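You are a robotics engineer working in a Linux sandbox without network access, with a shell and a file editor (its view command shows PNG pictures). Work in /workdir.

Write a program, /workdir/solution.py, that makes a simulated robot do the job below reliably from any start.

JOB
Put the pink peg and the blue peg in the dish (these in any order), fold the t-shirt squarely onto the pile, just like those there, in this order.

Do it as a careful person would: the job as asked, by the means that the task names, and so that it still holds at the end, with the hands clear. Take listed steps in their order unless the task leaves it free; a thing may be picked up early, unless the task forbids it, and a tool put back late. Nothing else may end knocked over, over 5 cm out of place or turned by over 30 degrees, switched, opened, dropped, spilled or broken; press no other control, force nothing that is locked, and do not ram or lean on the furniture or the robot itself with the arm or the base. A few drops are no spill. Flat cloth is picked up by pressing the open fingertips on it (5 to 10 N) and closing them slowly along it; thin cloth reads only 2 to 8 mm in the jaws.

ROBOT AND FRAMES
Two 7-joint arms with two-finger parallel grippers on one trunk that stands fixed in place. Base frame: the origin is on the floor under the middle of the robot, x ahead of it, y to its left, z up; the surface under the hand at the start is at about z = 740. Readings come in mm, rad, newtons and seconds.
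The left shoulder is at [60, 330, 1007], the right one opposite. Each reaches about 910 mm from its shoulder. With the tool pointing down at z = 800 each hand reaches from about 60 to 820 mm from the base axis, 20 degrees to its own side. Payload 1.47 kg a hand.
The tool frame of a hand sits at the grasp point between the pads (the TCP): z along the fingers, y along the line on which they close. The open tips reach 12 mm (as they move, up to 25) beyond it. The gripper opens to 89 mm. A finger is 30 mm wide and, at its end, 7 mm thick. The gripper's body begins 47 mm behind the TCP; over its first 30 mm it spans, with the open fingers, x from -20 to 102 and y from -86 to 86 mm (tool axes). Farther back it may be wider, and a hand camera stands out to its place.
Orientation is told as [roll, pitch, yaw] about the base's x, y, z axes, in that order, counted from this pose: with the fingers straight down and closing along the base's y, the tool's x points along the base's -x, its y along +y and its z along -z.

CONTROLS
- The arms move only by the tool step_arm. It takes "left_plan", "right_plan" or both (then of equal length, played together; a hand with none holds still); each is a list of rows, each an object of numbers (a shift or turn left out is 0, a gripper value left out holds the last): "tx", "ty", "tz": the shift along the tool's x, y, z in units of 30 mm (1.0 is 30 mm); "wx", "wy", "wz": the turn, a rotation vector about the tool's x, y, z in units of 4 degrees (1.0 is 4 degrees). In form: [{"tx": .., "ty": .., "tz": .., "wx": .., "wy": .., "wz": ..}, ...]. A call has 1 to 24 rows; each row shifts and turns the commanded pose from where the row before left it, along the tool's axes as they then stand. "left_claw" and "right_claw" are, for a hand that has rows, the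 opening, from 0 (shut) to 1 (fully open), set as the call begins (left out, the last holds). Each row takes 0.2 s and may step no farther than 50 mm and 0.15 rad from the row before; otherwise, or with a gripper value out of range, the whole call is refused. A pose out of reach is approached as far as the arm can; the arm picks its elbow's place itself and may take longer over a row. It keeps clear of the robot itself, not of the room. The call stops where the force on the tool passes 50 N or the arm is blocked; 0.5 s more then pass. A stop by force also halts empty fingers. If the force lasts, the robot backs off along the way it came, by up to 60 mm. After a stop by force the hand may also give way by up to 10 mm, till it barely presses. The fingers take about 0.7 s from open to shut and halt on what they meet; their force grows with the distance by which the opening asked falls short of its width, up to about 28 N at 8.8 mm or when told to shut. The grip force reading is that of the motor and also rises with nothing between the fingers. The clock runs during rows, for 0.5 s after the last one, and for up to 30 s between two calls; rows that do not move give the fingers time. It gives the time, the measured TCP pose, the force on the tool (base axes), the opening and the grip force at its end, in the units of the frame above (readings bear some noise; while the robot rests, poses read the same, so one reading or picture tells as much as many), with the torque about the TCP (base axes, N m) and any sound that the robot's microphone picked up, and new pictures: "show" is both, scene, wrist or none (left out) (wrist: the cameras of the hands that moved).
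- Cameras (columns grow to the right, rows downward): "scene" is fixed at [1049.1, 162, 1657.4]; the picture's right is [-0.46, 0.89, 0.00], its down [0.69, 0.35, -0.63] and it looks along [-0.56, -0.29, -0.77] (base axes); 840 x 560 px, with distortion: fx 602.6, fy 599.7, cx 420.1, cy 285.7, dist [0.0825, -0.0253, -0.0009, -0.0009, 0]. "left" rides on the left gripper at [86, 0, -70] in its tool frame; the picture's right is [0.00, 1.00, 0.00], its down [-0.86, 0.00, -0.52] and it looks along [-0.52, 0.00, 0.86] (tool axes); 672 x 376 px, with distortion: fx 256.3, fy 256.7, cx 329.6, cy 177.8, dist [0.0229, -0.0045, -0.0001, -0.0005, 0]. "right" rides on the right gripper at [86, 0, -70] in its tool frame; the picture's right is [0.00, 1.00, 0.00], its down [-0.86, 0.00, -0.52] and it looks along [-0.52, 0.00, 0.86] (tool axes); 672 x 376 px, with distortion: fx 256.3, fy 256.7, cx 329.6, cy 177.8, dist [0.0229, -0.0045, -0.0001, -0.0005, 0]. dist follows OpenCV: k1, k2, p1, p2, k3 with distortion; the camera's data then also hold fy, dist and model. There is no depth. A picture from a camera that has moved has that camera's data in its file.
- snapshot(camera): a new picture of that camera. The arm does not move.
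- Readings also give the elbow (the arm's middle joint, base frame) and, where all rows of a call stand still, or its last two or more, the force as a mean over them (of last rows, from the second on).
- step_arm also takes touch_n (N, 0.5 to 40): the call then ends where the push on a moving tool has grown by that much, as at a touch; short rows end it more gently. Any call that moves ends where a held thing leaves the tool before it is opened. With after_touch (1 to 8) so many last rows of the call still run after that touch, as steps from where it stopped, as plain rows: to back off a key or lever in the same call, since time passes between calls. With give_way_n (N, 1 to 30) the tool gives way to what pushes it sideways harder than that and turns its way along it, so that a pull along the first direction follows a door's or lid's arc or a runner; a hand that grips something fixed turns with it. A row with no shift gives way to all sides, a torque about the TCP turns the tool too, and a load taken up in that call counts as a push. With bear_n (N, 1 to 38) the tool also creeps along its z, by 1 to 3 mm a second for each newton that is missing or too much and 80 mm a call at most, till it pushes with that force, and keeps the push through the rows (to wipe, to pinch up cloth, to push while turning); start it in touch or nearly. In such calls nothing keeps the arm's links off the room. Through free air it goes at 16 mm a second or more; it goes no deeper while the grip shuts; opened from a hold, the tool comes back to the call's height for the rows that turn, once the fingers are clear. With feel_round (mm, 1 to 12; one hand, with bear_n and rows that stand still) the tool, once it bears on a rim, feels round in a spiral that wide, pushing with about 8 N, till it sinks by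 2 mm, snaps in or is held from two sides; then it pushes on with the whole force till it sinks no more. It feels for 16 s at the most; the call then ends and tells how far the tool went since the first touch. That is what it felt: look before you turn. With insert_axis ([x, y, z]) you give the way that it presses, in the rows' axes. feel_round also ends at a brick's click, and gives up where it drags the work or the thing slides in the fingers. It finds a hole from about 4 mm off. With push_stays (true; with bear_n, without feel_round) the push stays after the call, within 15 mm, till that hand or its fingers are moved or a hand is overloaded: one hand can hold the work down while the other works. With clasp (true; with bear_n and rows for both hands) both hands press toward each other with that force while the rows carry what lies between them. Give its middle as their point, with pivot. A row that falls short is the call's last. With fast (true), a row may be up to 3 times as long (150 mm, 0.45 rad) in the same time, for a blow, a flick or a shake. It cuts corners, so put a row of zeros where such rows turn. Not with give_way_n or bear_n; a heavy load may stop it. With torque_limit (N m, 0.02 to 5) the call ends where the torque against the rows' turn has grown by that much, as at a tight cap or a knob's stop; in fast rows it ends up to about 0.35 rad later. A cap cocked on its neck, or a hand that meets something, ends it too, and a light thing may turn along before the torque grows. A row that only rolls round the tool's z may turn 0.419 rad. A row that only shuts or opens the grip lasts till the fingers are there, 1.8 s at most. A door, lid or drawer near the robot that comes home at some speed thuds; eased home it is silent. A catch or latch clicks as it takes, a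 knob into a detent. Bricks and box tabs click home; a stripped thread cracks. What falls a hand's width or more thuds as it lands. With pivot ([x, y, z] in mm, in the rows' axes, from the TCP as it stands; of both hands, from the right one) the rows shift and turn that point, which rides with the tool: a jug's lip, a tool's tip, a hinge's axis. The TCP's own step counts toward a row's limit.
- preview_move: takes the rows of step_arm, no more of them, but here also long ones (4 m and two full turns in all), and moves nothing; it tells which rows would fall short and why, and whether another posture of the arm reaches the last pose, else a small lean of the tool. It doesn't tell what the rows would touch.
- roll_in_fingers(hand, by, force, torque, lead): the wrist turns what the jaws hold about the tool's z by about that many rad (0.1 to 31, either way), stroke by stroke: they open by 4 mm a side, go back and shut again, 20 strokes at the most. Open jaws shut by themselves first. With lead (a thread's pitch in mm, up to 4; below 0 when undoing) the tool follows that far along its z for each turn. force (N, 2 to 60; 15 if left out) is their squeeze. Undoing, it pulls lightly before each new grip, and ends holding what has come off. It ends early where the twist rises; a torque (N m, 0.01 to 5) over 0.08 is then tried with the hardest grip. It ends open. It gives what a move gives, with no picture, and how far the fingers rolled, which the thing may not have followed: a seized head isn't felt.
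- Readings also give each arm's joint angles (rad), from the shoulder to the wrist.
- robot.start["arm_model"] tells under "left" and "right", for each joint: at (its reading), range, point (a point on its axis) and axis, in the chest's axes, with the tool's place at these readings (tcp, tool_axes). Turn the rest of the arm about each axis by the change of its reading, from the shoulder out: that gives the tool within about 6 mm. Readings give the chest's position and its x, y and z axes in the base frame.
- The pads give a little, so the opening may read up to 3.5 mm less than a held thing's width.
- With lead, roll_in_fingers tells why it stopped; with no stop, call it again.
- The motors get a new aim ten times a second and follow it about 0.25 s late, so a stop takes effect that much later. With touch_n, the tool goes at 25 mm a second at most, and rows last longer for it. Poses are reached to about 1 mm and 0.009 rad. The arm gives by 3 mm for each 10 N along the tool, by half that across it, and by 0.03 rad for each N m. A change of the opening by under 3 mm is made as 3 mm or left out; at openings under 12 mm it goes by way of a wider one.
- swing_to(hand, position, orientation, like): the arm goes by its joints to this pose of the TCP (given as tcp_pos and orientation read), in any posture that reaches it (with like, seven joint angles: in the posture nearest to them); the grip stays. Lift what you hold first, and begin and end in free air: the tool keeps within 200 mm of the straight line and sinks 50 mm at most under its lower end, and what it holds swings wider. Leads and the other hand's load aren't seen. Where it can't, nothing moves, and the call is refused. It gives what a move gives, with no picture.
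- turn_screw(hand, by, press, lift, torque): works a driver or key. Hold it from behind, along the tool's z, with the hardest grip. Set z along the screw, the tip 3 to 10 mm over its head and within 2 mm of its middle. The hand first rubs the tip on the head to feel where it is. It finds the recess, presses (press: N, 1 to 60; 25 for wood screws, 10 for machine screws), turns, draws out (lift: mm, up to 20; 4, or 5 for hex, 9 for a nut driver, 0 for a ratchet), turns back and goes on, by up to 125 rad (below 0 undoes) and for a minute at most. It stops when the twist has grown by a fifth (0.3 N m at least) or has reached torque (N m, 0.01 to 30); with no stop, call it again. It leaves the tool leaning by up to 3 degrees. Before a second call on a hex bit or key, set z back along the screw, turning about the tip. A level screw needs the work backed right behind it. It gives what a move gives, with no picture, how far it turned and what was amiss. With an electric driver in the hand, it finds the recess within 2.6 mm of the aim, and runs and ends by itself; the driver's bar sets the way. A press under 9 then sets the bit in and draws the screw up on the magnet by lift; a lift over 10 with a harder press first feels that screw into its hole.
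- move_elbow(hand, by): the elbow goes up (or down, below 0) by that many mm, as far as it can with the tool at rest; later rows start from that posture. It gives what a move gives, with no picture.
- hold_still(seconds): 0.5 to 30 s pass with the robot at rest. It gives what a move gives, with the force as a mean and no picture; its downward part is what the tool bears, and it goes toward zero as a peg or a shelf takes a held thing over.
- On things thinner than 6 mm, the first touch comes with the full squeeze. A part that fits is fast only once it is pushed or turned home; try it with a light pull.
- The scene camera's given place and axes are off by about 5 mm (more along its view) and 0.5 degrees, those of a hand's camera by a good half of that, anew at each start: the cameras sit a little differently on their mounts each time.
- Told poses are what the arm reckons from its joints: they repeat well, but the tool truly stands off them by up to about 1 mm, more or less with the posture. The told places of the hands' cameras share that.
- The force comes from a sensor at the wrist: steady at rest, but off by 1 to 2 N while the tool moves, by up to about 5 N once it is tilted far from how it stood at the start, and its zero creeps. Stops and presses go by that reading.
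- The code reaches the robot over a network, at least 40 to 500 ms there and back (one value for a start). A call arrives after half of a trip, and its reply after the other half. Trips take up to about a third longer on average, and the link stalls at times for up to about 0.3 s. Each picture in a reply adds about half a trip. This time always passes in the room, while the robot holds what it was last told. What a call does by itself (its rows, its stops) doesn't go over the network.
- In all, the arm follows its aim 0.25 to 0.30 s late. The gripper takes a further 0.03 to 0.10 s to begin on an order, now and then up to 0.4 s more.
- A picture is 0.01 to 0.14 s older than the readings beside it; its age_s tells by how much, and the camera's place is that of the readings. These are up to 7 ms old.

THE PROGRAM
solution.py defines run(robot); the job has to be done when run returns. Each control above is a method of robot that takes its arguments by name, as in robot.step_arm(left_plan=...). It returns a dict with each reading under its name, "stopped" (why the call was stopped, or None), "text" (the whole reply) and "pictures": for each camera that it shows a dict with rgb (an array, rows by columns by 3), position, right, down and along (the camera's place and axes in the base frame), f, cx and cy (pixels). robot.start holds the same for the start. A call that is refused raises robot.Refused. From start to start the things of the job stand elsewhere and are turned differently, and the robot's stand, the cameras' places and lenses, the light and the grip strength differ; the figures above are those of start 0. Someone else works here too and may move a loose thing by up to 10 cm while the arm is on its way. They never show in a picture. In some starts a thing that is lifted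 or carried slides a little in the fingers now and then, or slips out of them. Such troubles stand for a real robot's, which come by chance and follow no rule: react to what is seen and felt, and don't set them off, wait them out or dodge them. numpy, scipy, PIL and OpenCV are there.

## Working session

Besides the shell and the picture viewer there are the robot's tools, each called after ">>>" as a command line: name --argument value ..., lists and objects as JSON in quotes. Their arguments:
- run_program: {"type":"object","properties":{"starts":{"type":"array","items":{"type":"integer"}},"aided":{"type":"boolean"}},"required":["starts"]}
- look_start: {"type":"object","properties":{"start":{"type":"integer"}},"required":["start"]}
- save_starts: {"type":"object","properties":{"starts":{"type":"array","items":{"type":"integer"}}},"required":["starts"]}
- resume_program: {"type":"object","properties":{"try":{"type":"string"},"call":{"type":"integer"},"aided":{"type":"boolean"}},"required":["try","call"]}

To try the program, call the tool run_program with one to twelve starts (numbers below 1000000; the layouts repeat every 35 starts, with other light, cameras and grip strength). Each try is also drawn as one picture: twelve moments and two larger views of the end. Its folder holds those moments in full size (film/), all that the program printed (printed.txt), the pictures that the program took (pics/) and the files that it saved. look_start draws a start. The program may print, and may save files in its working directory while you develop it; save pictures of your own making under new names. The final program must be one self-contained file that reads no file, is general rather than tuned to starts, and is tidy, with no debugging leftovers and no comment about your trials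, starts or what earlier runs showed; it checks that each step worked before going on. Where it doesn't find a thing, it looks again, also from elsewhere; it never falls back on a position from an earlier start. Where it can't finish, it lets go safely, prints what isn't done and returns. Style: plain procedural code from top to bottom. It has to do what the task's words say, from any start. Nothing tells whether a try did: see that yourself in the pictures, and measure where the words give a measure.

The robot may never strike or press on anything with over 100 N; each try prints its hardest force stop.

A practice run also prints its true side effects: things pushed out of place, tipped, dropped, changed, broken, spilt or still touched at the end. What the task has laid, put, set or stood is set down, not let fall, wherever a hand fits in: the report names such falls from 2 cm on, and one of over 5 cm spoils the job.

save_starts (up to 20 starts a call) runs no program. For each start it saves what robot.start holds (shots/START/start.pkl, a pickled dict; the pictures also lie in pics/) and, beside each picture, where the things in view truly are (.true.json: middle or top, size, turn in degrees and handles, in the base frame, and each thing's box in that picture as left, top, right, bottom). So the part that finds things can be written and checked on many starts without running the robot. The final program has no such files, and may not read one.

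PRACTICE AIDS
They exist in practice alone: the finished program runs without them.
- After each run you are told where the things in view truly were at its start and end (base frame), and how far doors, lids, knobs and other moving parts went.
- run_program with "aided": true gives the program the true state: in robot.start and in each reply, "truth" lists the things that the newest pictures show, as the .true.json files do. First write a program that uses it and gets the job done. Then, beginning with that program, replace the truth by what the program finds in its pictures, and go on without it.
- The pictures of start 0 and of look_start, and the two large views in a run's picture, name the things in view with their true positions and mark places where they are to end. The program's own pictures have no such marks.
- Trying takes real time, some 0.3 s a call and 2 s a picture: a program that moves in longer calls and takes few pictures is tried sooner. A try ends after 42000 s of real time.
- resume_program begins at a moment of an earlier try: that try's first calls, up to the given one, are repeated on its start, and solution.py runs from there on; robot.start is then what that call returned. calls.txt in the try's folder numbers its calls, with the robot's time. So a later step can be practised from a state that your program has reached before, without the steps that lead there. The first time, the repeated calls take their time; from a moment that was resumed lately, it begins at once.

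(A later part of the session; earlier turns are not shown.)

>>> run_program --starts '[8,29,31,26,14,19,30,32,0,18,9,5]' --aided true

```text
start 8: the program ran to its end; ended at 294 s after 168 calls; force stops 0; side effects: none; picture: runs/011_start8/film.png
truly, at the start (base frame, mm): pink peg middle [322.0, 750.0, 754.0], turned -61.0 degrees; line dish top [526.0, 791.0, 744.0], turned -88.0 degrees; blue peg middle [383.0, 784.0, 754.0], turned -61.0 degrees; red t-shirt middle [693.0, -12.0, 772.0], its own corners (two of the hem, then the upper outer ends) [[615.0, -27.0, 741.0], [686.0, -10.0, 741.0], [755.0, -104.0, 741.0], [628.0, 57.0, 741.0]], the middle of its top edge [779.0, -24.0, 745.0], 21% lying open; folded yellow t-shirt middle [388.0, 10.0, 771.0], turned -74.0 degrees; folded blue t-shirt middle [397.0, 22.0, 750.0], turned -77.0 degrees
truly, at the end (base frame, mm): pink peg middle [504.0, 794.0, 752.0], turned -88.0 degrees; line dish top [522.0, 790.0, 744.0], turned -87.0 degrees; blue peg middle [533.0, 792.0, 752.0], turned -89.0 degrees; red t-shirt middle [386.0, 5.0, 796.0], its own corners (two of the hem, then the upper outer ends) [[450.0, 93.0, 786.0], [483.0, -10.0, 787.0], [404.0, 0.0, 798.0], [398.0, -28.0, 800.0]], the middle of its top edge [507.0, 27.0, 777.0], 28% lying open; wooden mat middle [353.0, 768.0, 743.0], turned -61.0 degrees; dish middle [522.0, 790.0, 760.0], turned -87.0 degrees

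start 29: the program ran to its end; ended at 264 s after 148 calls; force stops 0; side effects: none; picture: runs/011_start29/film.png
truly, at the start (base frame, mm): pink peg middle [355.0, 514.0, 754.0], turned -20.0 degrees; line dish top [608.0, 588.0, 744.0], turned -93.0 degrees; blue peg middle [380.0, 580.0, 754.0], turned -20.0 degrees; red t-shirt middle [727.0, -136.0, 772.0], its own corners (two of the hem, then the upper outer ends) [[656.0, -172.0, 741.0], [719.0, -135.0, 741.0], [812.0, -207.0, 741.0], [646.0, -87.0, 741.0]], the middle of its top edge [813.0, -124.0, 745.0], 21% lying open; folded yellow t-shirt middle [431.0, 8.0, 771.0], turned -60.0 degrees; folded blue t-shirt middle [437.0, 12.0, 750.0], turned -63.0 degrees; wooden mat middle [367.0, 547.0, 743.0], turned -20.0 degrees
truly, at the end (base frame, mm): pink peg middle [593.0, 588.0, 752.0], turned 88.0 degrees; line dish top [608.0, 588.0, 744.0], turned -93.0 degrees; blue peg middle [622.0, 587.0, 752.0], turned 87.0 degrees; red t-shirt middle [726.0, -134.0, 770.0], its own corners (two of the hem, then the upper outer ends) [[656.0, -171.0, 741.0], [719.0, -135.0, 741.0], [812.0, -207.0, 741.0], [654.0, -81.0, 746.0]], the middle of its top edge [814.0, -122.0, 745.0], 20% lying open; wooden mat middle [367.0, 547.0, 743.0], turned -20.0 degrees; dish middle [608.0, 588.0, 760.0], turned -93.0 degrees
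Not done: the t-shirt is not folded onto the pile.

start 31: the program ran to its end; ended at 381 s after 188 calls; force stops 0; side effects: none; picture: runs/011_start31/film.png
truly, at the start (base frame, mm): pink peg middle [295.0, 736.0, 754.0], turned -85.0 degrees; line dish top [521.0, 771.0, 744.0], turned -91.0 degrees; blue peg middle [365.0, 743.0, 754.0], turned -85.0 degrees; red t-shirt middle [666.0, 8.0, 772.0], its own corners (two of the hem, then the upper outer ends) [[590.0, 30.0, 741.0], [661.0, 13.0, 741.0], [679.0, -102.0, 741.0], [641.0, 99.0, 741.0]], the middle of its top edge [737.0, -42.0, 745.0], 21% lying open; folded yellow t-shirt middle [378.0, 53.0, 771.0], turned -114.0 degrees; folded blue t-shirt middle [387.0, 58.0, 750.0], turned -117.0 degrees; wooden mat middle [330.0, 740.0, 743.0], turned -85.0 degrees
truly, at the end (base frame, mm): pink peg middle [496.0, 774.0, 752.0], turned -89.0 degrees; line dish top [516.0, 771.0, 744.0], turned -90.0 degrees; blue peg middle [526.0, 775.0, 752.0], turned -92.0 degrees; red t-shirt middle [361.0, 56.0, 794.0], its own corners (two of the hem, then the upper outer ends) [[484.0, 104.0, 786.0], [384.0, -54.0, 742.0], [428.0, 63.0, 802.0], [361.0, 22.0, 793.0]], the middle of its top edge [465.0, 12.0, 783.0], 31% lying open; wooden mat middle [330.0, 740.0, 743.0], turned -85.0 degrees; dish middle [516.0, 771.0, 760.0], turned -90.0 degrees

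start 26: the program ran to its end; ended at 360 s after 207 calls; force stops 0; side effects: none; picture: runs/011_start26/film.png
truly, at the start (base frame, mm): pink peg middle [376.0, 519.0, 754.0], turned 36.0 degrees; line dish top [547.0, 572.0, 744.0], turned -76.0 degrees; blue peg middle [335.0, 576.0, 754.0], turned 36.0 degrees; red t-shirt middle [640.0, -160.0, 772.0], its own corners (two of the hem, then the upper outer ends) [[564.0, -182.0, 741.0], [633.0, -158.0, 741.0], [710.0, -245.0, 741.0], [570.0, -97.0, 741.0]], the middle of its top edge [727.0, -164.0, 745.0], 21% lying open; folded yellow t-shirt middle [331.0, -109.0, 771.0], turned -82.0 degrees; folded blue t-shirt middle [342.0, -99.0, 750.0], turned -85.0 degrees; wooden mat middle [355.0, 547.0, 743.0], turned 36.0 degrees; dish middle [547.0, 572.0, 760.0], turned -76.0 degrees
truly, at the end (base frame, mm): pink peg middle [527.0, 568.0, 752.0], turned 104.0 degrees; line dish top [545.0, 572.0, 744.0], turned -76.0 degrees; blue peg middle [555.0, 577.0, 752.0], turned 103.0 degrees; red t-shirt middle [315.0, -121.0, 794.0], its own corners (two of the hem, then the upper outer ends) [[392.0, 5.0, 789.0], [391.0, -205.0, 762.0], [339.0, -72.0, 793.0], [337.0, -158.0, 798.0]], the middle of its top edge [438.0, -131.0, 783.0], 31% lying open; wooden mat middle [355.0, 547.0, 743.0], turned 36.0 degrees; dish middle [545.0, 572.0, 760.0], turned -76.0 degrees

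start 14: the program ran to its end; ended at 395 s after 196 calls; force stops 0; side effects: none; picture: runs/011_start14/film.png
truly, at the start (base frame, mm): pink peg middle [273.0, 164.0, 754.0], turned -114.0 degrees; line dish top [487.0, 82.0, 744.0], turned -98.0 degrees; blue peg middle [337.0, 135.0, 754.0], turned -114.0 degrees; red t-shirt middle [719.0, -598.0, 772.0], its own corners (two of the hem, then the upper outer ends) [[642.0, -616.0, 741.0], [712.0, -596.0, 741.0], [784.0, -688.0, 741.0], [653.0, -531.0, 741.0]], the middle of its top edge [806.0, -607.0, 745.0], 21% lying open; dish middle [487.0, 82.0, 760.0], turned -98.0 degrees; wooden mat middle [305.0, 149.0, 743.0], turned -114.0 degrees; folded yellow t-shirt middle [352.0, -591.0, 771.0], turned -103.0 degrees; folded blue t-shirt middle [362.0, -593.0, 750.0], turned -105.0 degrees
truly, at the end (base frame, mm): pink peg middle [471.0, 83.0, 752.0], turned -99.0 degrees; line dish top [486.0, 82.0, 744.0], turned -98.0 degrees; blue peg middle [500.0, 78.0, 752.0], turned -101.0 degrees; red t-shirt middle [321.0, -579.0, 784.0], its own corners (two of the hem, then the upper outer ends) [[428.0, -518.0, 751.0], [418.0, -642.0, 785.0], [336.0, -623.0, 796.0], [304.0, -614.0, 794.0]], the middle of its top edge [439.0, -609.0, 783.0], 27% lying open; folded yellow t-shirt middle [342.0, -644.0, 771.0], turned -99.0 degrees; folded blue t-shirt middle [352.0, -647.0, 750.0], turned -101.0 degrees

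start 19: the program ran to its end; ended at 275 s after 148 calls; force stops 1, the hardest at 50 N; side effects: none; picture: runs/011_start19/film.png
truly, at the start (base frame, mm): pink peg middle [332.0, 116.0, 754.0], turned -17.0 degrees; line dish top [557.0, 101.0, 744.0], turned -79.0 degrees; blue peg middle [353.0, 183.0, 754.0], turned -17.0 degrees; red t-shirt middle [711.0, -599.0, 772.0], its own corners (two of the hem, then the upper outer ends) [[634.0, -584.0, 741.0], [706.0, -594.0, 741.0], [735.0, -707.0, 741.0], [677.0, -511.0, 741.0]], the middle of its top edge [787.0, -642.0, 745.0], 21% lying open; wooden mat middle [343.0, 149.0, 743.0], turned -17.0 degrees; dish middle [557.0, 101.0, 760.0], turned -79.0 degrees; folded yellow t-shirt middle [411.0, -578.0, 771.0], turned -71.0 degrees; folded blue t-shirt middle [420.0, -568.0, 750.0], turned -74.0 degrees
truly, at the end (base frame, mm): pink peg middle [541.0, 99.0, 752.0], turned -79.0 degrees; line dish top [557.0, 101.0, 744.0], turned -79.0 degrees; blue peg middle [570.0, 102.0, 752.0], turned -79.0 degrees; red t-shirt middle [435.0, -179.0, 745.0], its own corners (two of the hem, then the upper outer ends) [[345.0, 96.0, 751.0], [511.0, -148.0, 742.0], [332.0, -436.0, 751.0], [621.0, -66.0, 748.0]], the middle of its top edge [547.0, -309.0, 742.0], 67% lying open; folded yellow t-shirt middle [411.0, -578.0, 771.0], turned -71.0 degrees; folded blue t-shirt middle [420.0, -568.0, 750.0], turned -74.0 degrees
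Not done: the t-shirt is not folded onto the pile.

start 30: the program ran to its end; ended at 371 s after 189 calls; force stops 0; side effects: none; picture: runs/011_start30/film.png
truly, at the start (base frame, mm): pink peg middle [327.0, 242.0, 754.0], turned -61.0 degrees; line dish top [561.0, 275.0, 744.0], turned -113.0 degrees; blue peg middle [388.0, 276.0, 754.0], turned -61.0 degrees; red t-shirt middle [698.0, -401.0, 772.0], its own corners (two of the hem, then the upper outer ends) [[627.0, -436.0, 741.0], [691.0, -401.0, 741.0], [782.0, -473.0, 741.0], [618.0, -351.0, 741.0]], the middle of its top edge [784.0, -390.0, 745.0], 21% lying open; folded yellow t-shirt middle [433.0, -355.0, 771.0], turned -116.0 degrees; folded blue t-shirt middle [442.0, -351.0, 750.0], turned -119.0 degrees; wooden mat middle [357.0, 259.0, 743.0], turned -61.0 degrees; dish middle [561.0, 275.0, 760.0], turned -113.0 degrees
truly, at the end (base frame, mm): pink peg middle [546.0, 283.0, 752.0], turned 67.0 degrees; line dish top [560.0, 275.0, 744.0], turned -113.0 degrees; blue peg middle [573.0, 272.0, 752.0], turned 67.0 degrees; red t-shirt middle [415.0, -346.0, 799.0], its own corners (two of the hem, then the upper outer ends) [[529.0, -301.0, 795.0], [420.0, -445.0, 783.0], [470.0, -336.0, 801.0], [432.0, -395.0, 782.0]], the middle of its top edge [518.0, -428.0, 794.0], 29% lying open; folded yellow t-shirt middle [433.0, -355.0, 771.0], turned -116.0 degrees; folded blue t-shirt middle [442.0, -351.0, 750.0], turned -119.0 degrees

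start 32: the program ran to its end; ended at 389 s after 199 calls; force stops 0; side effects: none; picture: runs/011_start32/film.png
truly, at the start (base frame, mm): pink peg middle [347.0, 149.0, 754.0], turned -83.0 degrees; line dish top [561.0, 186.0, 744.0], turned -79.0 degrees; blue peg middle [416.0, 158.0, 754.0], turned -83.0 degrees; red t-shirt middle [755.0, -572.0, 772.0], its own corners (two of the hem, then the upper outer ends) [[676.0, -569.0, 741.0], [749.0, -567.0, 741.0], [795.0, -675.0, 741.0], [708.0, -490.0, 741.0]], the middle of its top edge [836.0, -602.0, 745.0], 21% lying open; wooden mat middle [381.0, 154.0, 743.0], turned -83.0 degrees; folded yellow t-shirt middle [435.0, -405.0, 771.0], turned -92.0 degrees; folded blue t-shirt middle [445.0, -404.0, 750.0], turned -95.0 degrees; dish middle [561.0, 186.0, 760.0], turned -79.0 degrees
truly, at the end (base frame, mm): pink peg middle [544.0, 183.0, 752.0], turned -80.0 degrees; line dish top [561.0, 186.0, 744.0], turned -79.0 degrees; blue peg middle [574.0, 186.0, 752.0], turned -81.0 degrees; red t-shirt middle [416.0, -402.0, 796.0], its own corners (two of the hem, then the upper outer ends) [[485.0, -335.0, 788.0], [472.0, -505.0, 776.0], [442.0, -389.0, 793.0], [474.0, -309.0, 799.0]], the middle of its top edge [545.0, -429.0, 783.0], 31% lying open; folded yellow t-shirt middle [435.0, -405.0, 771.0], turned -92.0 degrees; folded blue t-shirt middle [445.0, -404.0, 750.0], turned -95.0 degrees

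start 0: the program ran to its end; ended at 371 s after 187 calls; force stops 0; side effects: none; picture: runs/011_start0/film.png
truly, at the start (base frame, mm): pink peg middle [292.0, 283.0, 754.0], turned -133.0 degrees; line dish top [521.0, 309.0, 744.0], turned -58.0 degrees; blue peg middle [343.0, 235.0, 754.0], turned -133.0 degrees; red t-shirt middle [714.0, -459.0, 772.0], its own corners (two of the hem, then the upper outer ends) [[643.0, -495.0, 741.0], [706.0, -459.0, 741.0], [799.0, -530.0, 741.0], [633.0, -411.0, 741.0]], the middle of its top edge [800.0, -446.0, 745.0], 21% lying open; dish middle [521.0, 309.0, 760.0], turned -58.0 degrees; wooden mat middle [318.0, 259.0, 743.0], turned -133.0 degrees; folded yellow t-shirt middle [353.0, -369.0, 771.0], turned -82.0 degrees; folded blue t-shirt middle [364.0, -359.0, 750.0], turned -85.0 degrees
truly, at the end (base frame, mm): pink peg middle [507.0, 300.0, 752.0], turned 122.0 degrees; line dish top [521.0, 309.0, 744.0], turned -58.0 degrees; blue peg middle [533.0, 315.0, 752.0], turned 122.0 degrees; red t-shirt middle [343.0, -376.0, 795.0], its own corners (two of the hem, then the upper outer ends) [[430.0, -286.0, 783.0], [436.0, -403.0, 796.0], [362.0, -363.0, 803.0], [341.0, -409.0, 793.0]], the middle of its top edge [461.0, -364.0, 783.0], 30% lying open; folded yellow t-shirt middle [353.0, -369.0, 771.0], turned -82.0 degrees; folded blue t-shirt middle [364.0, -359.0, 750.0], turned -85.0 degrees

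start 18: the program ran to its end; ended at 345 s after 175 calls; force stops 0; side effects: none; picture: runs/011_start18/film.png
truly, at the start (base frame, mm): pink peg middle [382.0, 270.0, 754.0], turned 8.0 degrees; line dish top [566.0, 234.0, 744.0], turned -117.0 degrees; blue peg middle [372.0, 339.0, 754.0], turned 8.0 degrees; red t-shirt middle [725.0, -401.0, 772.0], its own corners (two of the hem, then the upper outer ends) [[646.0, -408.0, 741.0], [718.0, -398.0, 741.0], [777.0, -499.0, 741.0], [668.0, -326.0, 741.0]], the middle of its top edge [809.0, -422.0, 745.0], 20% lying open; folded yellow t-shirt middle [402.0, -398.0, 771.0], turned -76.0 degrees; folded blue t-shirt middle [412.0, -386.0, 750.0], turned -79.0 degrees; wooden mat middle [377.0, 304.0, 743.0], turned 8.0 degrees; dish middle [566.0, 234.0, 760.0], turned -117.0 degrees
truly, at the end (base frame, mm): pink peg middle [544.0, 246.0, 752.0], turned 64.0 degrees; line dish top [562.0, 236.0, 744.0], turned -117.0 degrees; blue peg middle [573.0, 232.0, 752.0], turned 62.0 degrees; red t-shirt middle [387.0, -406.0, 797.0], its own corners (two of the hem, then the upper outer ends) [[452.0, -328.0, 788.0], [469.0, -502.0, 794.0], [420.0, -424.0, 806.0], [409.0, -436.0, 802.0]], the middle of its top edge [510.0, -389.0, 783.0], 28% lying open; folded yellow t-shirt middle [402.0, -398.0, 771.0], turned -76.0 degrees; folded blue t-shirt middle [412.0, -386.0, 750.0], turned -79.0 degrees

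start 9: the program ran to its end; ended at 339 s after 198 calls; force stops 0; side effects: none; picture: runs/011_start9/film.png
truly, at the start (base frame, mm): pink peg middle [340.0, 196.0, 754.0], turned 135.0 degrees; line dish top [536.0, 128.0, 744.0], turned -94.0 degrees; blue peg middle [291.0, 146.0, 754.0], turned 135.0 degrees; red t-shirt middle [628.0, -569.0, 772.0], its own corners (two of the hem, then the upper outer ends) [[549.0, -576.0, 741.0], [621.0, -566.0, 741.0], [679.0, -667.0, 741.0], [572.0, -494.0, 741.0]], the middle of its top edge [712.0, -590.0, 745.0], 21% lying open; dish middle [536.0, 128.0, 760.0], turned -94.0 degrees; wooden mat middle [316.0, 171.0, 743.0], turned 135.0 degrees; folded yellow t-shirt middle [386.0, -486.0, 771.0], turned -95.0 degrees; folded blue t-shirt middle [395.0, -488.0, 750.0], turned -98.0 degrees
truly, at the end (base frame, mm): pink peg middle [518.0, 127.0, 752.0], turned 86.0 degrees; line dish top [535.0, 128.0, 744.0], turned -94.0 degrees; blue peg middle [549.0, 124.0, 752.0], turned 86.0 degrees; red t-shirt middle [381.0, -481.0, 795.0], its own corners (two of the hem, then the upper outer ends) [[456.0, -419.0, 793.0], [429.0, -588.0, 755.0], [413.0, -432.0, 809.0], [422.0, -524.0, 787.0]], the middle of its top edge [506.0, -492.0, 775.0], 32% lying open; folded yellow t-shirt middle [385.0, -486.0, 771.0], turned -95.0 degrees; folded blue t-shirt middle [395.0, -488.0, 750.0], turned -98.0 degrees

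start 5: the program ran to its end; ended at 263 s after 144 calls; force stops 0; side effects: none; picture: runs/011_start5/film.png
truly, at the start (base frame, mm): pink peg middle [375.0, 213.0, 754.0], turned 64.0 degrees; line dish top [553.0, 301.0, 744.0], turned -69.0 degrees; blue peg middle [312.0, 243.0, 754.0], turned 64.0 degrees; red t-shirt middle [731.0, -473.0, 772.0], its own corners (two of the hem, then the upper outer ends) [[652.0, -478.0, 741.0], [724.0, -469.0, 741.0], [781.0, -571.0, 741.0], [675.0, -396.0, 741.0]], the middle of its top edge [815.0, -495.0, 745.0], 20% lying open; wooden mat middle [344.0, 228.0, 743.0], turned 64.0 degrees; dish middle [553.0, 301.0, 760.0], turned -69.0 degrees; folded yellow t-shirt middle [403.0, -331.0, 771.0], turned -87.0 degrees; folded blue t-shirt middle [415.0, -326.0, 750.0], turned -89.0 degrees
truly, at the end (base frame, mm): pink peg middle [543.0, 296.0, 752.0], turned -70.0 degrees; line dish top [556.0, 302.0, 744.0], turned -69.0 degrees; blue peg middle [571.0, 309.0, 752.0], turned -70.0 degrees; red t-shirt middle [456.0, 1.0, 746.0], its own corners (two of the hem, then the upper outer ends) [[423.0, 284.0, 754.0], [560.0, 32.0, 741.0], [331.0, -239.0, 755.0], [660.0, 71.0, 749.0]], the middle of its top edge [524.0, -148.0, 742.0], 64% lying open; folded yellow t-shirt middle [403.0, -332.0, 771.0], turned -87.0 degrees; folded blue t-shirt middle [415.0, -326.0, 750.0], turned -89.0 degrees
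Not done: the t-shirt is not folded onto the pile.
```

```bash
cd /workdir && ls && wc -l src/*.py
```

```text
__pycache__
build.sh
dev
mk.sh
pics
runs
shots
solution.py
src
start0
viz
  243 src/a_motion.py
  150 src/b_see.py
   99 src/c_pegs.py
  183 src/d_cloth.py
  276 src/e_shirt.py
   36 src/z_dry.py
   88 src/z_exp8.py
   14 src/z_pegtest.py
 1089 total
```

```bash
cd /workdir && cat src/a_motion.py src/b_see.py
```

```text
"""Puts both pegs in the dish, then spreads the t-shirt, folds it and lays it on the pile.

Lengths are in mm and angles in degrees, in the base frame. A pose is the vector
[x, y, z, heading, lean_x, lean_y]: the TCP, the direction in which the hand's camera
stands out, and how far the fingers lean away from straight down.
"""
import os, time, pickle  #dev
import cv2
import numpy as np
from scipy import stats
from scipy.spatial.transform import Rotation

TABLE = 740.0
SHOULDER = {"left": np.array([60.0, 330.0, 1007.0]), "right": np.array([60.0, -330.0, 1007.0])}
OUTWARD = {"left": 1, "right": -1}
OTHER = {"left": "right", "right": "left"}
TOOL_DOWN = np.diag([-1.0, 1.0, -1.0])
UPPER_ARM, FOREARM = 297.7, 351.2
WRIST_REACH = 624.0
FULL_OPENING = 89.0
CLEAR = TABLE + 165

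now = {}


def note(*a):  #dev
    with open("log.txt", "a") as f: print(*[np.round(x, 1).tolist() if isinstance(x, (np.ndarray, float)) else x for x in a], file=f)  #dev
def start_no(): return int(os.getcwd().split("start")[-1].split("_")[0])  #dev
def true(name): return now["truth"].get(name, {})  #dev
# ---------------------------------------------------------------- geometry

def wrap(angle):
    return (angle + 180) % 360 - 180


def bearing(v):
    return float(np.degrees(np.arctan2(v[1], v[0])))


def unit(angle):
    return np.array([np.cos(np.radians(angle)), np.sin(np.radians(angle))])


def length(v):
    return float(np.linalg.norm(v))


def tilt(lean):
    return Rotation.from_rotvec([lean[1], -lean[0], 0], degrees=True).as_matrix()


def tool_axes(heading, lean):
    return tilt(lean) @ Rotation.from_euler("z", heading - 180, degrees=True).as_matrix() @ TOOL_DOWN


def raised(pose, by):
    return pose + [0, 0, by, 0, 0, 0]


# ---------------------------------------------------------------- moving

def call(name, **arguments):
    t0 = time.time()  #dev
    reply = getattr(now["robot"], name)(**arguments)
    if "left_tcp_pos" in reply:
        now["reading"] = reply
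    now["n"] += 1  #dev
    for t in reply.get("truth") or []: now["truth"][t["name"]] = t  #dev
    r = now["reading"]  #dev
    note("#%d %s t=%.1f real=%.0f" % (now["n"], name[:4], r["t"], time.time() - t0), *[f"{h[0]} {np.round(pose_of(h)).astype(int).tolist()} F{r[h + '_wrist_force']} w{r[h + '_gripper_width']}" for h in SHOULDER if h + "_plan" in arguments], (reply.get("stopped") or "")[:100], "PIC" if reply.get("pictures") else "")  #dev
    return reply


def force_on(hand):
    return np.array(now["reading"][hand + "_wrist_force"], float)


def opening_of(hand):
    return now["reading"][hand + "_gripper_width"]


def pose_of(hand):
    """The measured pose, its heading unwound as the last joint stands."""
    reading = now["reading"]
    place = np.array(reading[hand + "_tcp_pos"], float)
    axes = Rotation.from_euler("xyz", reading[hand + "_orientation"]).as_matrix() @ TOOL_DOWN
    slant = np.degrees(np.arccos(np.clip(-axes[2, 2], -1, 1)))
    lean = slant * unit(bearing(axes[:, 2]))
    heading = bearing((tilt(lean).T @ axes)[:, 0])
    wound = bearing(place - SHOULDER[hand]) + OUTWARD[hand] * np.degrees(reading[hand + "_joint angles"][6])
    return np.array([*place, wound + wrap(heading - wound), *lean])


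def make_pose(hand, place, heading, lean):
    """A pose with that heading, or the nearest one that doesn't wind the last joint past its stop."""
    arm = bearing(np.asarray(place) - SHOULDER[hand])
    bias = 40 * OUTWARD[hand]
    return np.array([*place, arm + np.clip(wrap(heading - arm - bias) + bias, -170, 170), *lean], float)


def wrist_of(hand, pose):
    """The wrist's distance out from the shoulder and its height over it."""
    fingers = tilt(pose[4:]) @ [0, 0, -1]
    flange = pose[:3] - 247 * fingers - SHOULDER[hand]
    aside = flange - (flange @ fingers) * fingers
    wrist = flange - 76 * aside / length(aside)
    return length(wrist[:2]), wrist[2]


def overreach(hand, pose):
    """How far the wrist would be beyond the arm's reach (below 0: within it)."""
    return np.hypot(*wrist_of(hand, pose)) - WRIST_REACH


def cramp(hand, pose):
    """How much too close the wrist would come to the shoulder's axis (below 0: far enough)."""
    out, up = wrist_of(hand, pose)
    return 165 + 0.3 * max(0.0, up) - out


def higher(hand, pose, by):
    """The pose raised, and leaning farther out where the arm would not reach it otherwise."""
    pose = raised(pose, by)
    while overreach(hand, pose) > 5 and length(pose[4:]) < 75:
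        pose[4:] += 2 * unit(bearing(pose[:3] - SHOULDER[hand]))
    return pose


def plain_posture(hand, pose):
    """Joint angles for the pose with the elbow straight above the arm's line."""
    out, up = wrist_of(hand, pose)
    span = min(np.hypot(out, up), UPPER_ARM + FOREARM - 1)
    arm = bearing(pose[:3] - SHOULDER[hand])
    shoulder = np.arctan2(out, up) - 0.177 - np.arccos((UPPER_ARM ** 2 + span ** 2 - FOREARM ** 2) / (2 * UPPER_ARM * span))
    elbow = 3.542 - np.arccos((UPPER_ARM ** 2 + FOREARM ** 2 - span ** 2) / (2 * UPPER_ARM * FOREARM))
    wrist = np.pi - shoulder - elbow - np.radians(pose[4:] @ unit(arm))
    side = OUTWARD[hand]
    return [float(q) for q in (-side * np.radians(arm), shoulder, 0, elbow, 0, wrist, side * np.radians(pose[3] - arm))]


def tip_reach(opening):
    return float(np.interp(opening, [0, 18, 31, 45, 67, 89], [24.2, 25.1, 24.9, 23.6, 19.5, 12]))


def tips_at(hand, xy, z, heading, opening=0.0, level=False):
    """The most upright pose with the fingertips at xy, z; level keeps both tips equally high."""
    away = bearing(np.asarray(xy) - SHOULDER[hand][:2])
    if level:
        away = heading if abs(wrap(heading - away)) < 90 else heading + 180

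    def leaning(slant):
        lean = slant * unit(away)
        place = np.array([*xy, z]) - tool_axes(heading, lean)[:, 2] * tip_reach(opening)
        return make_pose(hand, place + [0, 0, 10 * np.sin(np.radians(abs(slant)))], heading, lean)

    if cramp(hand, leaning(0)) > 0:
        fault, slants = cramp, np.arange(0, -36, -2.5)
    else:
        fault, slants = overreach, np.arange(0, 56 if z < TABLE + 150 else 76, 2.5)
    return min(map(leaning, slants), key=lambda pose: max(0.0, fault(hand, pose)))


def jaw_heading(hand, xy, closing, near=None):
    """Of the two headings that close the jaws along `closing`, the one nearer to `near` or to the arm's line."""
    if near is None:
        near = bearing(np.asarray(xy) - SHOULDER[hand][:2])
    return min(closing + 90, closing - 90, key=lambda heading: abs(wrap(heading - near)))


def move(paths, step=45.0, opening=None, **options):
    """Takes the hands through their poses together, in rows of at most `step`."""
    paths = {hand: np.atleast_2d(path) for hand, path in paths.items()}
    stations = {hand: [pose_of(hand)] for hand in paths}
    for hand in paths:
        if force_on(hand)[2] > 2.5:
            stations[hand][0][2] -= 0.3 * force_on(hand)[2]
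    turn_step = 22 if options.get("fast") else 7.8
    for goals in zip(*paths.values()):
        legs = [goal - stations[hand][-1] for hand, goal in zip(paths, goals)]
        count = max(max(length(leg[:3]) / step, (abs(leg[3]) + length(leg[4:])) / turn_step) for leg in legs)
        count = max(1, int(np.ceil(count)))
        for hand, leg in zip(paths, legs):
            begin = stations[hand][-1]
            stations[hand] += [begin + leg * k / count for k in range(1, count + 1)]
    rows = {hand: [] for hand in paths}
    for hand, poses in stations.items():
        for a, b in zip(poses, poses[1:]):
            axes = tool_axes(a[3], a[4:])
            turn = Rotation.from_matrix(axes.T @ tool_axes(b[3], b[4:])).as_rotvec(degrees=True)
            values = [*(axes.T @ (b[:3] - a[:3]) / 30), *(turn / 4)]
            rows[hand].append(dict(zip(("tx", "ty", "tz", "wx", "wy", "wz"), map(float, values))))
    if opening is not None:
        options.update({hand + "_claw": min(1.0, opening / FULL_OPENING) for hand in paths})
    for first in range(0, len(rows[hand]), 24):
        reply = call("step_arm", **{hand + "_plan": rows[hand][first:first + 24] for hand in paths}, **options)
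        if reply["stopped"]:
            return False
    for h in paths:  #dev
        if length(pose_of(h)[:3] - paths[h][-1][:3]) > 8: note("   SHORT", h, paths[h][-1], pose_of(h), now["reading"][h + "_joint angles"])  #dev
    return all(length(pose_of(hand)[:3] - paths[hand][-1][:3]) < 15 for hand in paths)


def set_jaws(hands, opening):
    call("step_arm", **{hand + "_plan": [{"tx": 0.0}] for hand in hands},
         **{hand + "_claw": opening / FULL_OPENING for hand in hands})


def lift(hands, by, **options):
    return move({hand: higher(hand, pose_of(hand), by) for hand in hands}, **options)


def feel_down(hand, lowest, push=3.0):
    """Lowers the hand till it touches, at most to the pose `lowest`. True if it touched."""
    move({hand: lowest}, step=5, touch_n=push)
    return bool(now["reading"]["stopped"])


def swing(hand, goal):
    """Takes an empty hand clear of the table and on to the pose, the arm ending in its plain posture."""
    if length(pose_of(hand) - goal) < 8:
        return True
    if pose_of(hand)[2] < CLEAR - 30:
        lift([hand], CLEAR - pose_of(hand)[2])
    orientation = Rotation.from_matrix(tool_axes(goal[3], goal[4:]) @ TOOL_DOWN).as_euler("xyz")
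    try:
        call("swing_to", hand=hand, position=goal[:3].tolist(), orientation=orientation.tolist(),
             like=plain_posture(hand, goal))
    except now["robot"].Refused as refusal:
        note("REFUSED", hand, goal, str(refusal)[:200])  #dev
        return move({hand: goal})
    return length(pose_of(hand)[:3] - goal[:3]) < 15


def approach(hand, pose):
    """Brings an empty hand to stand above the pose."""
    return swing(hand, higher(hand, pose, max(0.0, CLEAR - pose[2])))


def park(hand):
    side = OUTWARD[hand]
    swing(hand, make_pose(hand, [400, 680 * side, 1020], 45 * side, [0, 0]))


# ---------------------------------------------------------------- seeing

CELL = 2.0
CORNER = np.array([150.0, -1000.0])
MAP_SIZE = (450, 1100)


def to_cells(points):
    return (np.asarray(points, float) - CORNER) / CELL


def to_table(cells):
    return np.asarray(cells, float) * CELL + CORNER


def view_pose(hand, xy, height):
    """A pose from which the hand's camera looks straight down on xy, or as nearly so as the arm reaches."""
    place = np.array([max(xy[0] - 65, 290), xy[1]])
    for slant in np.arange(31, 56, 1.0):
        pose = make_pose(hand, [*place, TABLE + height], 0, [slant, 0])
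        if overreach(hand, pose) <= 0:
            break
        place = place - 12 * unit(bearing(place - SHOULDER[hand][:2]))
    return pose


def picture(camera):
    """A new picture, with each pixel's colour relative to the table's: log red/green, log blue/green, log green."""
    shot = dict(call("snapshot", camera=camera)["pictures"][camera])
    now["shot"] = shot  #dev
    return with_tints(shot)


def with_tints(shot):
    logs = np.log(cv2.GaussianBlur(shot["rgb"].astype(np.float32), (0, 0), 0.7) + 6)
    tints = np.dstack([logs[..., 0] - logs[..., 1], logs[..., 2] - logs[..., 1], logs[..., 1]])
    seen = flatten(shot, tints, TABLE)[::4, 20:380:4].reshape(-1, 3)
    seen = seen[np.isfinite(seen[:, 0])]
    wood = np.array([0.15, -0.28, 5.1])
    for spread in (0.22, 0.12, 0.08):
        close = (np.abs(seen - wood) < [spread, spread, 3 * spread]).all(axis=1)
        if close.sum() > 30:
            wood = np.median(seen[close], axis=0)
    shot["tints"] = (tints - wood).astype(np.float32)
    return shot


def flatten(shot, image, z):
    """The image as a map of the level plane at z (columns along x, rows along y); nan where unseen."""
    x, y = np.meshgrid(*[CORNER[k] + CELL * np.arange(MAP_SIZE[k], dtype=np.float32) for k in (0, 1)])
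    offset = np.dstack([x, y, np.full_like(x, z)]) - np.float32(shot["position"])
    u, v, depth = (offset @ np.float32(shot[axis]) for axis in ("right", "down", "along"))
    u, v = u / np.maximum(depth, 1), v / np.maximum(depth, 1)
    square = np.minimum(u * u + v * v, 3)
    k1, k2, p1, p2, k3 = shot.get("dist", [0] * 5)
    radial = 1 + square * (k1 + square * (k2 + square * k3))
    column = shot["cx"] + shot["f"] * (u * radial + 2 * p1 * u * v + p2 * (square + 2 * u * u))
    row = shot["cy"] + shot.get("fy", shot["f"]) * (v * radial + p1 * (square + 2 * v * v) + 2 * p2 * u * v)
    column[square >= 3] = -10
    return cv2.remap(image, column.astype(np.float32), row.astype(np.float32), cv2.INTER_LINEAR,
                     borderValue=(np.nan,) * 3)


def colour_mask(shot, colour, z):
    tints = flatten(shot, shot["tints"], z)
    red, blue, light = tints[..., 0], tints[..., 1], tints[..., 2]
    mask = {"red": (red > 0.24) & (blue > -0.12) & (blue < 0.12 + 0.45 * red),
            "pink": (red > 0.18) & (blue > 0.17 + 0.35 * red),
            "blue": (red < -0.25) & (blue > 0.42) & (blue > 0.15 - 0.6 * red),
            "green": (red < -0.24) & (blue < 0.15 - 0.6 * red) & (light > -1.3),
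            "yellow": (blue < -0.27) & (red < 0.14) & (red > -0.2) & (light > -0.8)}[colour]
    return mask.astype(np.uint8), np.isnan(red)


def patches(shot, colour, z, least):
    """The patches of that colour from `least` mm² on, the largest first."""
    mask, unseen = colour_mask(shot, colour, z)
    mask = cv2.medianBlur(mask, 3)
    mask = cv2.morphologyEx(mask, cv2.MORPH_CLOSE, np.ones((5, 5)))
    unseen = cv2.dilate(unseen.astype(np.uint8), np.ones((5, 5)))
    found = []
    for contour in cv2.findContours(mask, cv2.RETR_EXTERNAL, cv2.CHAIN_APPROX_NONE)[0]:
        area = cv2.contourArea(contour) * CELL ** 2
        if area >= least:
            outline = to_table(contour[:, 0])
            middle, sides, angle = cv2.minAreaRect(outline.astype(np.float32))
            found.append({"outline": outline, "area": area, "middle": np.array(middle),
                          "long": max(sides) + CELL, "short": min(sides) + CELL,
                          "axis": (angle if sides[0] > sides[1] else angle + 90) % 180,
                          "cut": bool(unseen[contour[:, 0, 1], contour[:, 0, 0]].any())})
    return sorted(found, key=lambda patch: -patch["area"])


def distance_inside(patch, xy):
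    return cv2.pointPolygonTest(patch["outline"].astype(np.float32), tuple(map(float, xy)), True)


def see_peg(shot, colour):
    piles = patches(shot, "yellow", TABLE + 20, 8000)
    for patch in patches(shot, colour, TABLE + 16, 500):
        if (70 < patch["long"] < 135 and patch["short"] < 36 and not patch["cut"]
                and all(distance_inside(pile, patch["middle"]) < -40 for pile in piles)):
            return patch
    return None


def see_dish(shot):
    for patch in patches(shot, "green", TABLE + 40, 3500):
        if 125 < patch["long"] < 200 and 70 < patch["short"] < 135 and not patch["cut"]:
            return patch
    return None


def see_pile(shot):
    for patch in patches(shot, "yellow", TABLE + 38, 25000):
        if patch["long"] < 290 and patch["area"] > 0.75 * patch["long"] * patch["short"] and not patch["cut"]:
            return patch
    return None


def look(xy, height=480):
    """A picture of the table about xy, with the other arm out of the way."""
    hand = nearer_hand(xy)
    park(OTHER[hand])
    swing(hand, view_pose(hand, xy, height))
    if opening_of(hand) < FULL_OPENING - 5:
        set_jaws([hand], FULL_OPENING)
    return picture(hand)


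def nearer_hand(xy):
    return "left" if xy[1] > 0 else "right"


def search(see, hint):
    """Looks for a thing about `hint` and then over the whole table. Gives what `see` finds, or None."""
    places = [(480, y) for y in (400, -400, 0, 700, -650)] + [(720, y) for y in (-400, 400, 0)]
    for xy in [hint] + sorted(places, key=lambda place: length(np.subtract(place, hint))):
        found = see(look(xy))
        if found is not None:
            return found
    return see(picture("scene"))


def dump(tag, xy):  #dev
    shot = now["shot"]; now["k"] = now.get("k", 0) + 1; c = int((xy[1] + 1000) / 2); c = min(max(c, 150), 950)  #dev
    im = np.nan_to_num(flatten(shot, shot["rgb"].astype("f4"), 785 if tag[0] == "p" else 745)[c - 150:c + 150, 10:350]).astype("u1")  #dev
    cv2.imwrite("x_%s_%02d.png" % (tag, now["k"]), cv2.flip(cv2.transpose(im), -1)[..., ::-1])  #dev
    t = true("red t-shirt")  #dev
    note("LOOK", tag, now["k"], *([np.array(t["own_corners"]).astype(int), np.array(t["neck"]).astype(int), t["lies_open"], t["top_z"]] if t else []))  #dev
```

```bash
cd /workdir && cat src/d_cloth.py
```

```text
# ---------------------------------------------------------------- handling cloth

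BOTH = ("left", "right")
NEAR_LIMIT = 265.0


def tips_of(hand):
    pose = pose_of(hand)
    return pose[:3] + tool_axes(pose[3], pose[4:])[:, 2] * tip_reach(opening_of(hand))


def holds_cloth(hands):
    return all(opening_of(hand) > 0.8 for hand in hands)


def pinch(grips, opening=44.0, floor=TABLE, thick=15.0):
    """Pinches the cloth; grips gives each hand's place and heading. True if every hand holds some."""
    lowest = {hand: tips_at(hand, xy, floor, heading, opening, level=True) for hand, (xy, heading) in grips.items()}
    for hand in BOTH:
        if hand not in grips:
            park(hand)
    for hand in sorted(grips, key=lambda hand: -pose_of(hand)[2]):
        approach(hand, lowest[hand])
    move({hand: [higher(hand, pose, thick + 45), higher(hand, pose, thick)] for hand, pose in lowest.items()}, step=35, opening=opening)
    for hand, pose in lowest.items():
        feel_down(hand, raised(pose, -6))
    lift(grips, -2)
    set_jaws(grips, 0)
    return holds_cloth(grips)


def carry(routes, headings=None, **options):
    """Takes the fingertips through the points (x, y, z) of each hand's route."""
    headings = headings or {hand: pose_of(hand)[3] for hand in routes}
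    return move({hand: [tips_at(hand, point[:2], point[2], headings[hand]) for point in route]
                 for hand, route in routes.items()}, **options)


def let_go(hands, onward=(0, 0), opening=34.0):
    """Opens, strokes the pinched edge flat along `onward` and rises."""
    set_jaws(hands, opening)
    stroke = np.array([*onward, 3, 0, 0, 0])
    move({hand: [higher(hand, pose_of(hand) + share * stroke, by) for share, by in ((1, 0), (1.3, 40), (1.3, 115))]
          for hand in hands}, step=40)


def turn_over(goals, rest, rise=0.4):
    """Carries each pinched edge over in a gable to its goal and lays it there."""
    routes = {}
    for hand, goal in goals.items():
        begin = tips_of(hand)[:2]
        peak = rise * length(goal - begin)
        routes[hand] = [[*(begin + share * (goal - begin)), TABLE + rest + height * peak]
                        for share, height in ((0.1, 0.4), (0.4, 0.95), (0.6, 0.95), (0.9, 0.35), (1, 0))]
    carry(routes, step=35)
    return holds_cloth(goals)


# ---------------------------------------------------------------- measuring the shirt

def place_in(frame, along, across):
    """A frame is an origin and an angle; `along` runs from the collar toward the hem, `across` to the left."""
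    return frame[0] + along * unit(frame[1]) + across * unit(frame[1] + 90)


def seen_from(frame, points):
    return (np.asarray(points) - frame[0]) @ np.array([unit(frame[1]), unit(frame[1] + 90)]).T


def side_routes(frame, stations):
    """Routes for both hands from stations (along, half their distance, height)."""
    return {hand: [[*place_in(frame, along, side * half), z] for along, half, z in stations]
            for hand, side in OUTWARD.items()}


def side_headings(frame):
    return {hand: frame[1] + 90 * side for hand, side in OUTWARD.items()}


def spans(points, axis, stations):
    """The outline's least and greatest coordinate on `axis` at each station of the other axis."""
    bands = [points[np.abs(points[:, 1 - axis] - station) < 3, axis] for station in stations]
    return np.array([(band.min(), band.max()) if len(band) else (0, 0) for band in bands])


def side_edge(frame, outline, side, stations):
    """How far out the outline reaches on that side (1 left, -1 right) at each station along the frame."""
    return side * spans(seen_from(frame, outline), 1, stations)[:, max(side, 0)]


def ends_of(frame, outline):
    """Where the outline begins along the frame, and where the middle part of its other end lies."""
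    points = seen_from(frame, outline)
    return points[:, 0].min(), np.median(spans(points, 0, np.linspace(-70, 70, 9))[:, 1])


def shifted(frame, stations, offsets):
    """The frame moved onto the line that best fits the sideways offsets at these stations."""
    slope, offset = stats.theilslopes(offsets, stations, method="joint")[:2]
    return place_in(frame, 0, offset), frame[1] + np.degrees(np.arctan(slope))


def centred(frame, outline, first, last):
    """The frame moved onto the outline's middle line between two stations along it."""
    stations = np.linspace(first, last, 15)
    for _ in range(2):
        frame = shifted(frame, stations, spans(seen_from(frame, outline), 1, stations).mean(axis=1))
    return frame


def outermost(outline, direction):
    return outline[np.argmax(outline @ unit(direction))]


def far_corners(outline):
    """The two points of the outline that lie farthest apart, the left one first."""
    hull = cv2.convexHull(outline.astype(np.float32))[:, 0]
    gaps = np.linalg.norm(hull[:, None] - hull, axis=2)
    ends = hull[list(np.unravel_index(gaps.argmax(), gaps.shape))].astype(float)
    return ends[np.argsort(-ends @ unit(110))]


def corner_grip(outline, corner, inset=17.0):
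    """The place just inside a corner of the outline, and the direction in which the corner points."""
    near = outline[np.linalg.norm(outline - corner, axis=1) < 35]
    pointing = bearing(corner - near.mean(axis=0))
    return corner - inset * unit(pointing), pointing


def see_shirt(shot, z=TABLE + 5):
    for patch in patches(shot, "red", z, 15000):
        if not patch["cut"]:
            return patch
    return None


def find_shirt(hint):
    """The shirt's outline, or None."""
    shirt = search(see_shirt, hint)
    dump(now["tag"], hint)  #dev
    return None if shirt is None else shirt["outline"]


def gap_to(box, points):
    """The distance of points from a box-shaped thing (below 0 inside it)."""
    beyond = np.abs(seen_from((box["middle"], box["axis"]), points)) - [box["long"] / 2, box["short"] / 2]
    return np.linalg.norm(np.maximum(beyond, 0), axis=-1) + np.minimum(beyond.max(axis=-1), 0)


def choose_frame(pile, dish, room, grips):
    """Where work has most room between the other things while both hands reach it.

    `room` lists points (along, across, clearance) and `grips` points (along, across, reach) of the left half.
    """
    room = np.array([(along, side * across, need) for side in (1, -1) for along, across, need in room])
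    origins = np.array([(x, y) for x in range(400, 600, 10) for y in range(-400, 700, 10)], float)
    origins = origins[(origins[:, 1] - pile["middle"][1]) * (dish["middle"][1] - pile["middle"][1]) > 0]
    mat = np.mean(list(now["mat"].values()) or [dish["middle"]], axis=0)
    excess = lambda values: (np.maximum(values, 0) ** 2).sum(axis=1)
    choices = []
    for angle in range(-25, 26, 5):
        axes = np.array([unit(angle), unit(angle + 90)])
        spots = origins[:, None] + room[:, :2] @ axes
        cost = 0.1 * angle ** 2 + 0.001 * origins[:, 1] ** 2 + 0.01 * (origins[:, 0] - 450) ** 2
        cost += excess(room[:, 2] + 15 - gap_to(pile, spots)) + excess(room[:, 2] - gap_to(dish, spots))
        cost += 0.02 * excess(80 - np.linalg.norm(spots - mat, axis=2)) + excess(NEAR_LIMIT - spots[..., 0])
        for hand, side in OUTWARD.items():
            spots = origins[:, None] + (np.array(grips)[:, :2] * [1, side]) @ axes
            reach = np.linalg.norm(spots - SHOULDER[hand][:2], axis=2)
            cost += 0.3 * (excess(reach - np.array(grips)[:, 2]) + excess(200 - reach))
        choices.append((cost.min(), origins[cost.argmin()], angle))
    note("FRAME", *min(choices, key=lambda choice: choice[0]))  #dev
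    return min(choices, key=lambda choice: choice[0])[1:]


def choose_frames(pile, dish):
    """The places for laying the shirt down by its sleeves and by its hem."""
    body = [(along, across, 22) for along in range(-100, 151, 50) for across in (30, 95, 160)]
    hands = [(along, 240, 25) for along in (-135, -95, -55)]
    ends = [(-215, 60, 20), (-185, 150, 20), (-105, 215, 45), (225, 30, 22), (225, 95, 22), (215, 160, 50)]
    return (choose_frame(pile, dish, body + hands + [(150, 160, 45)], [(150, 140, 725), (290, 230, 790), (-100, 230, 725)]),
            choose_frame(pile, dish, body + ends, [(205, 150, 735), (220, 60, 760), (-240, 140, 760)]))
```

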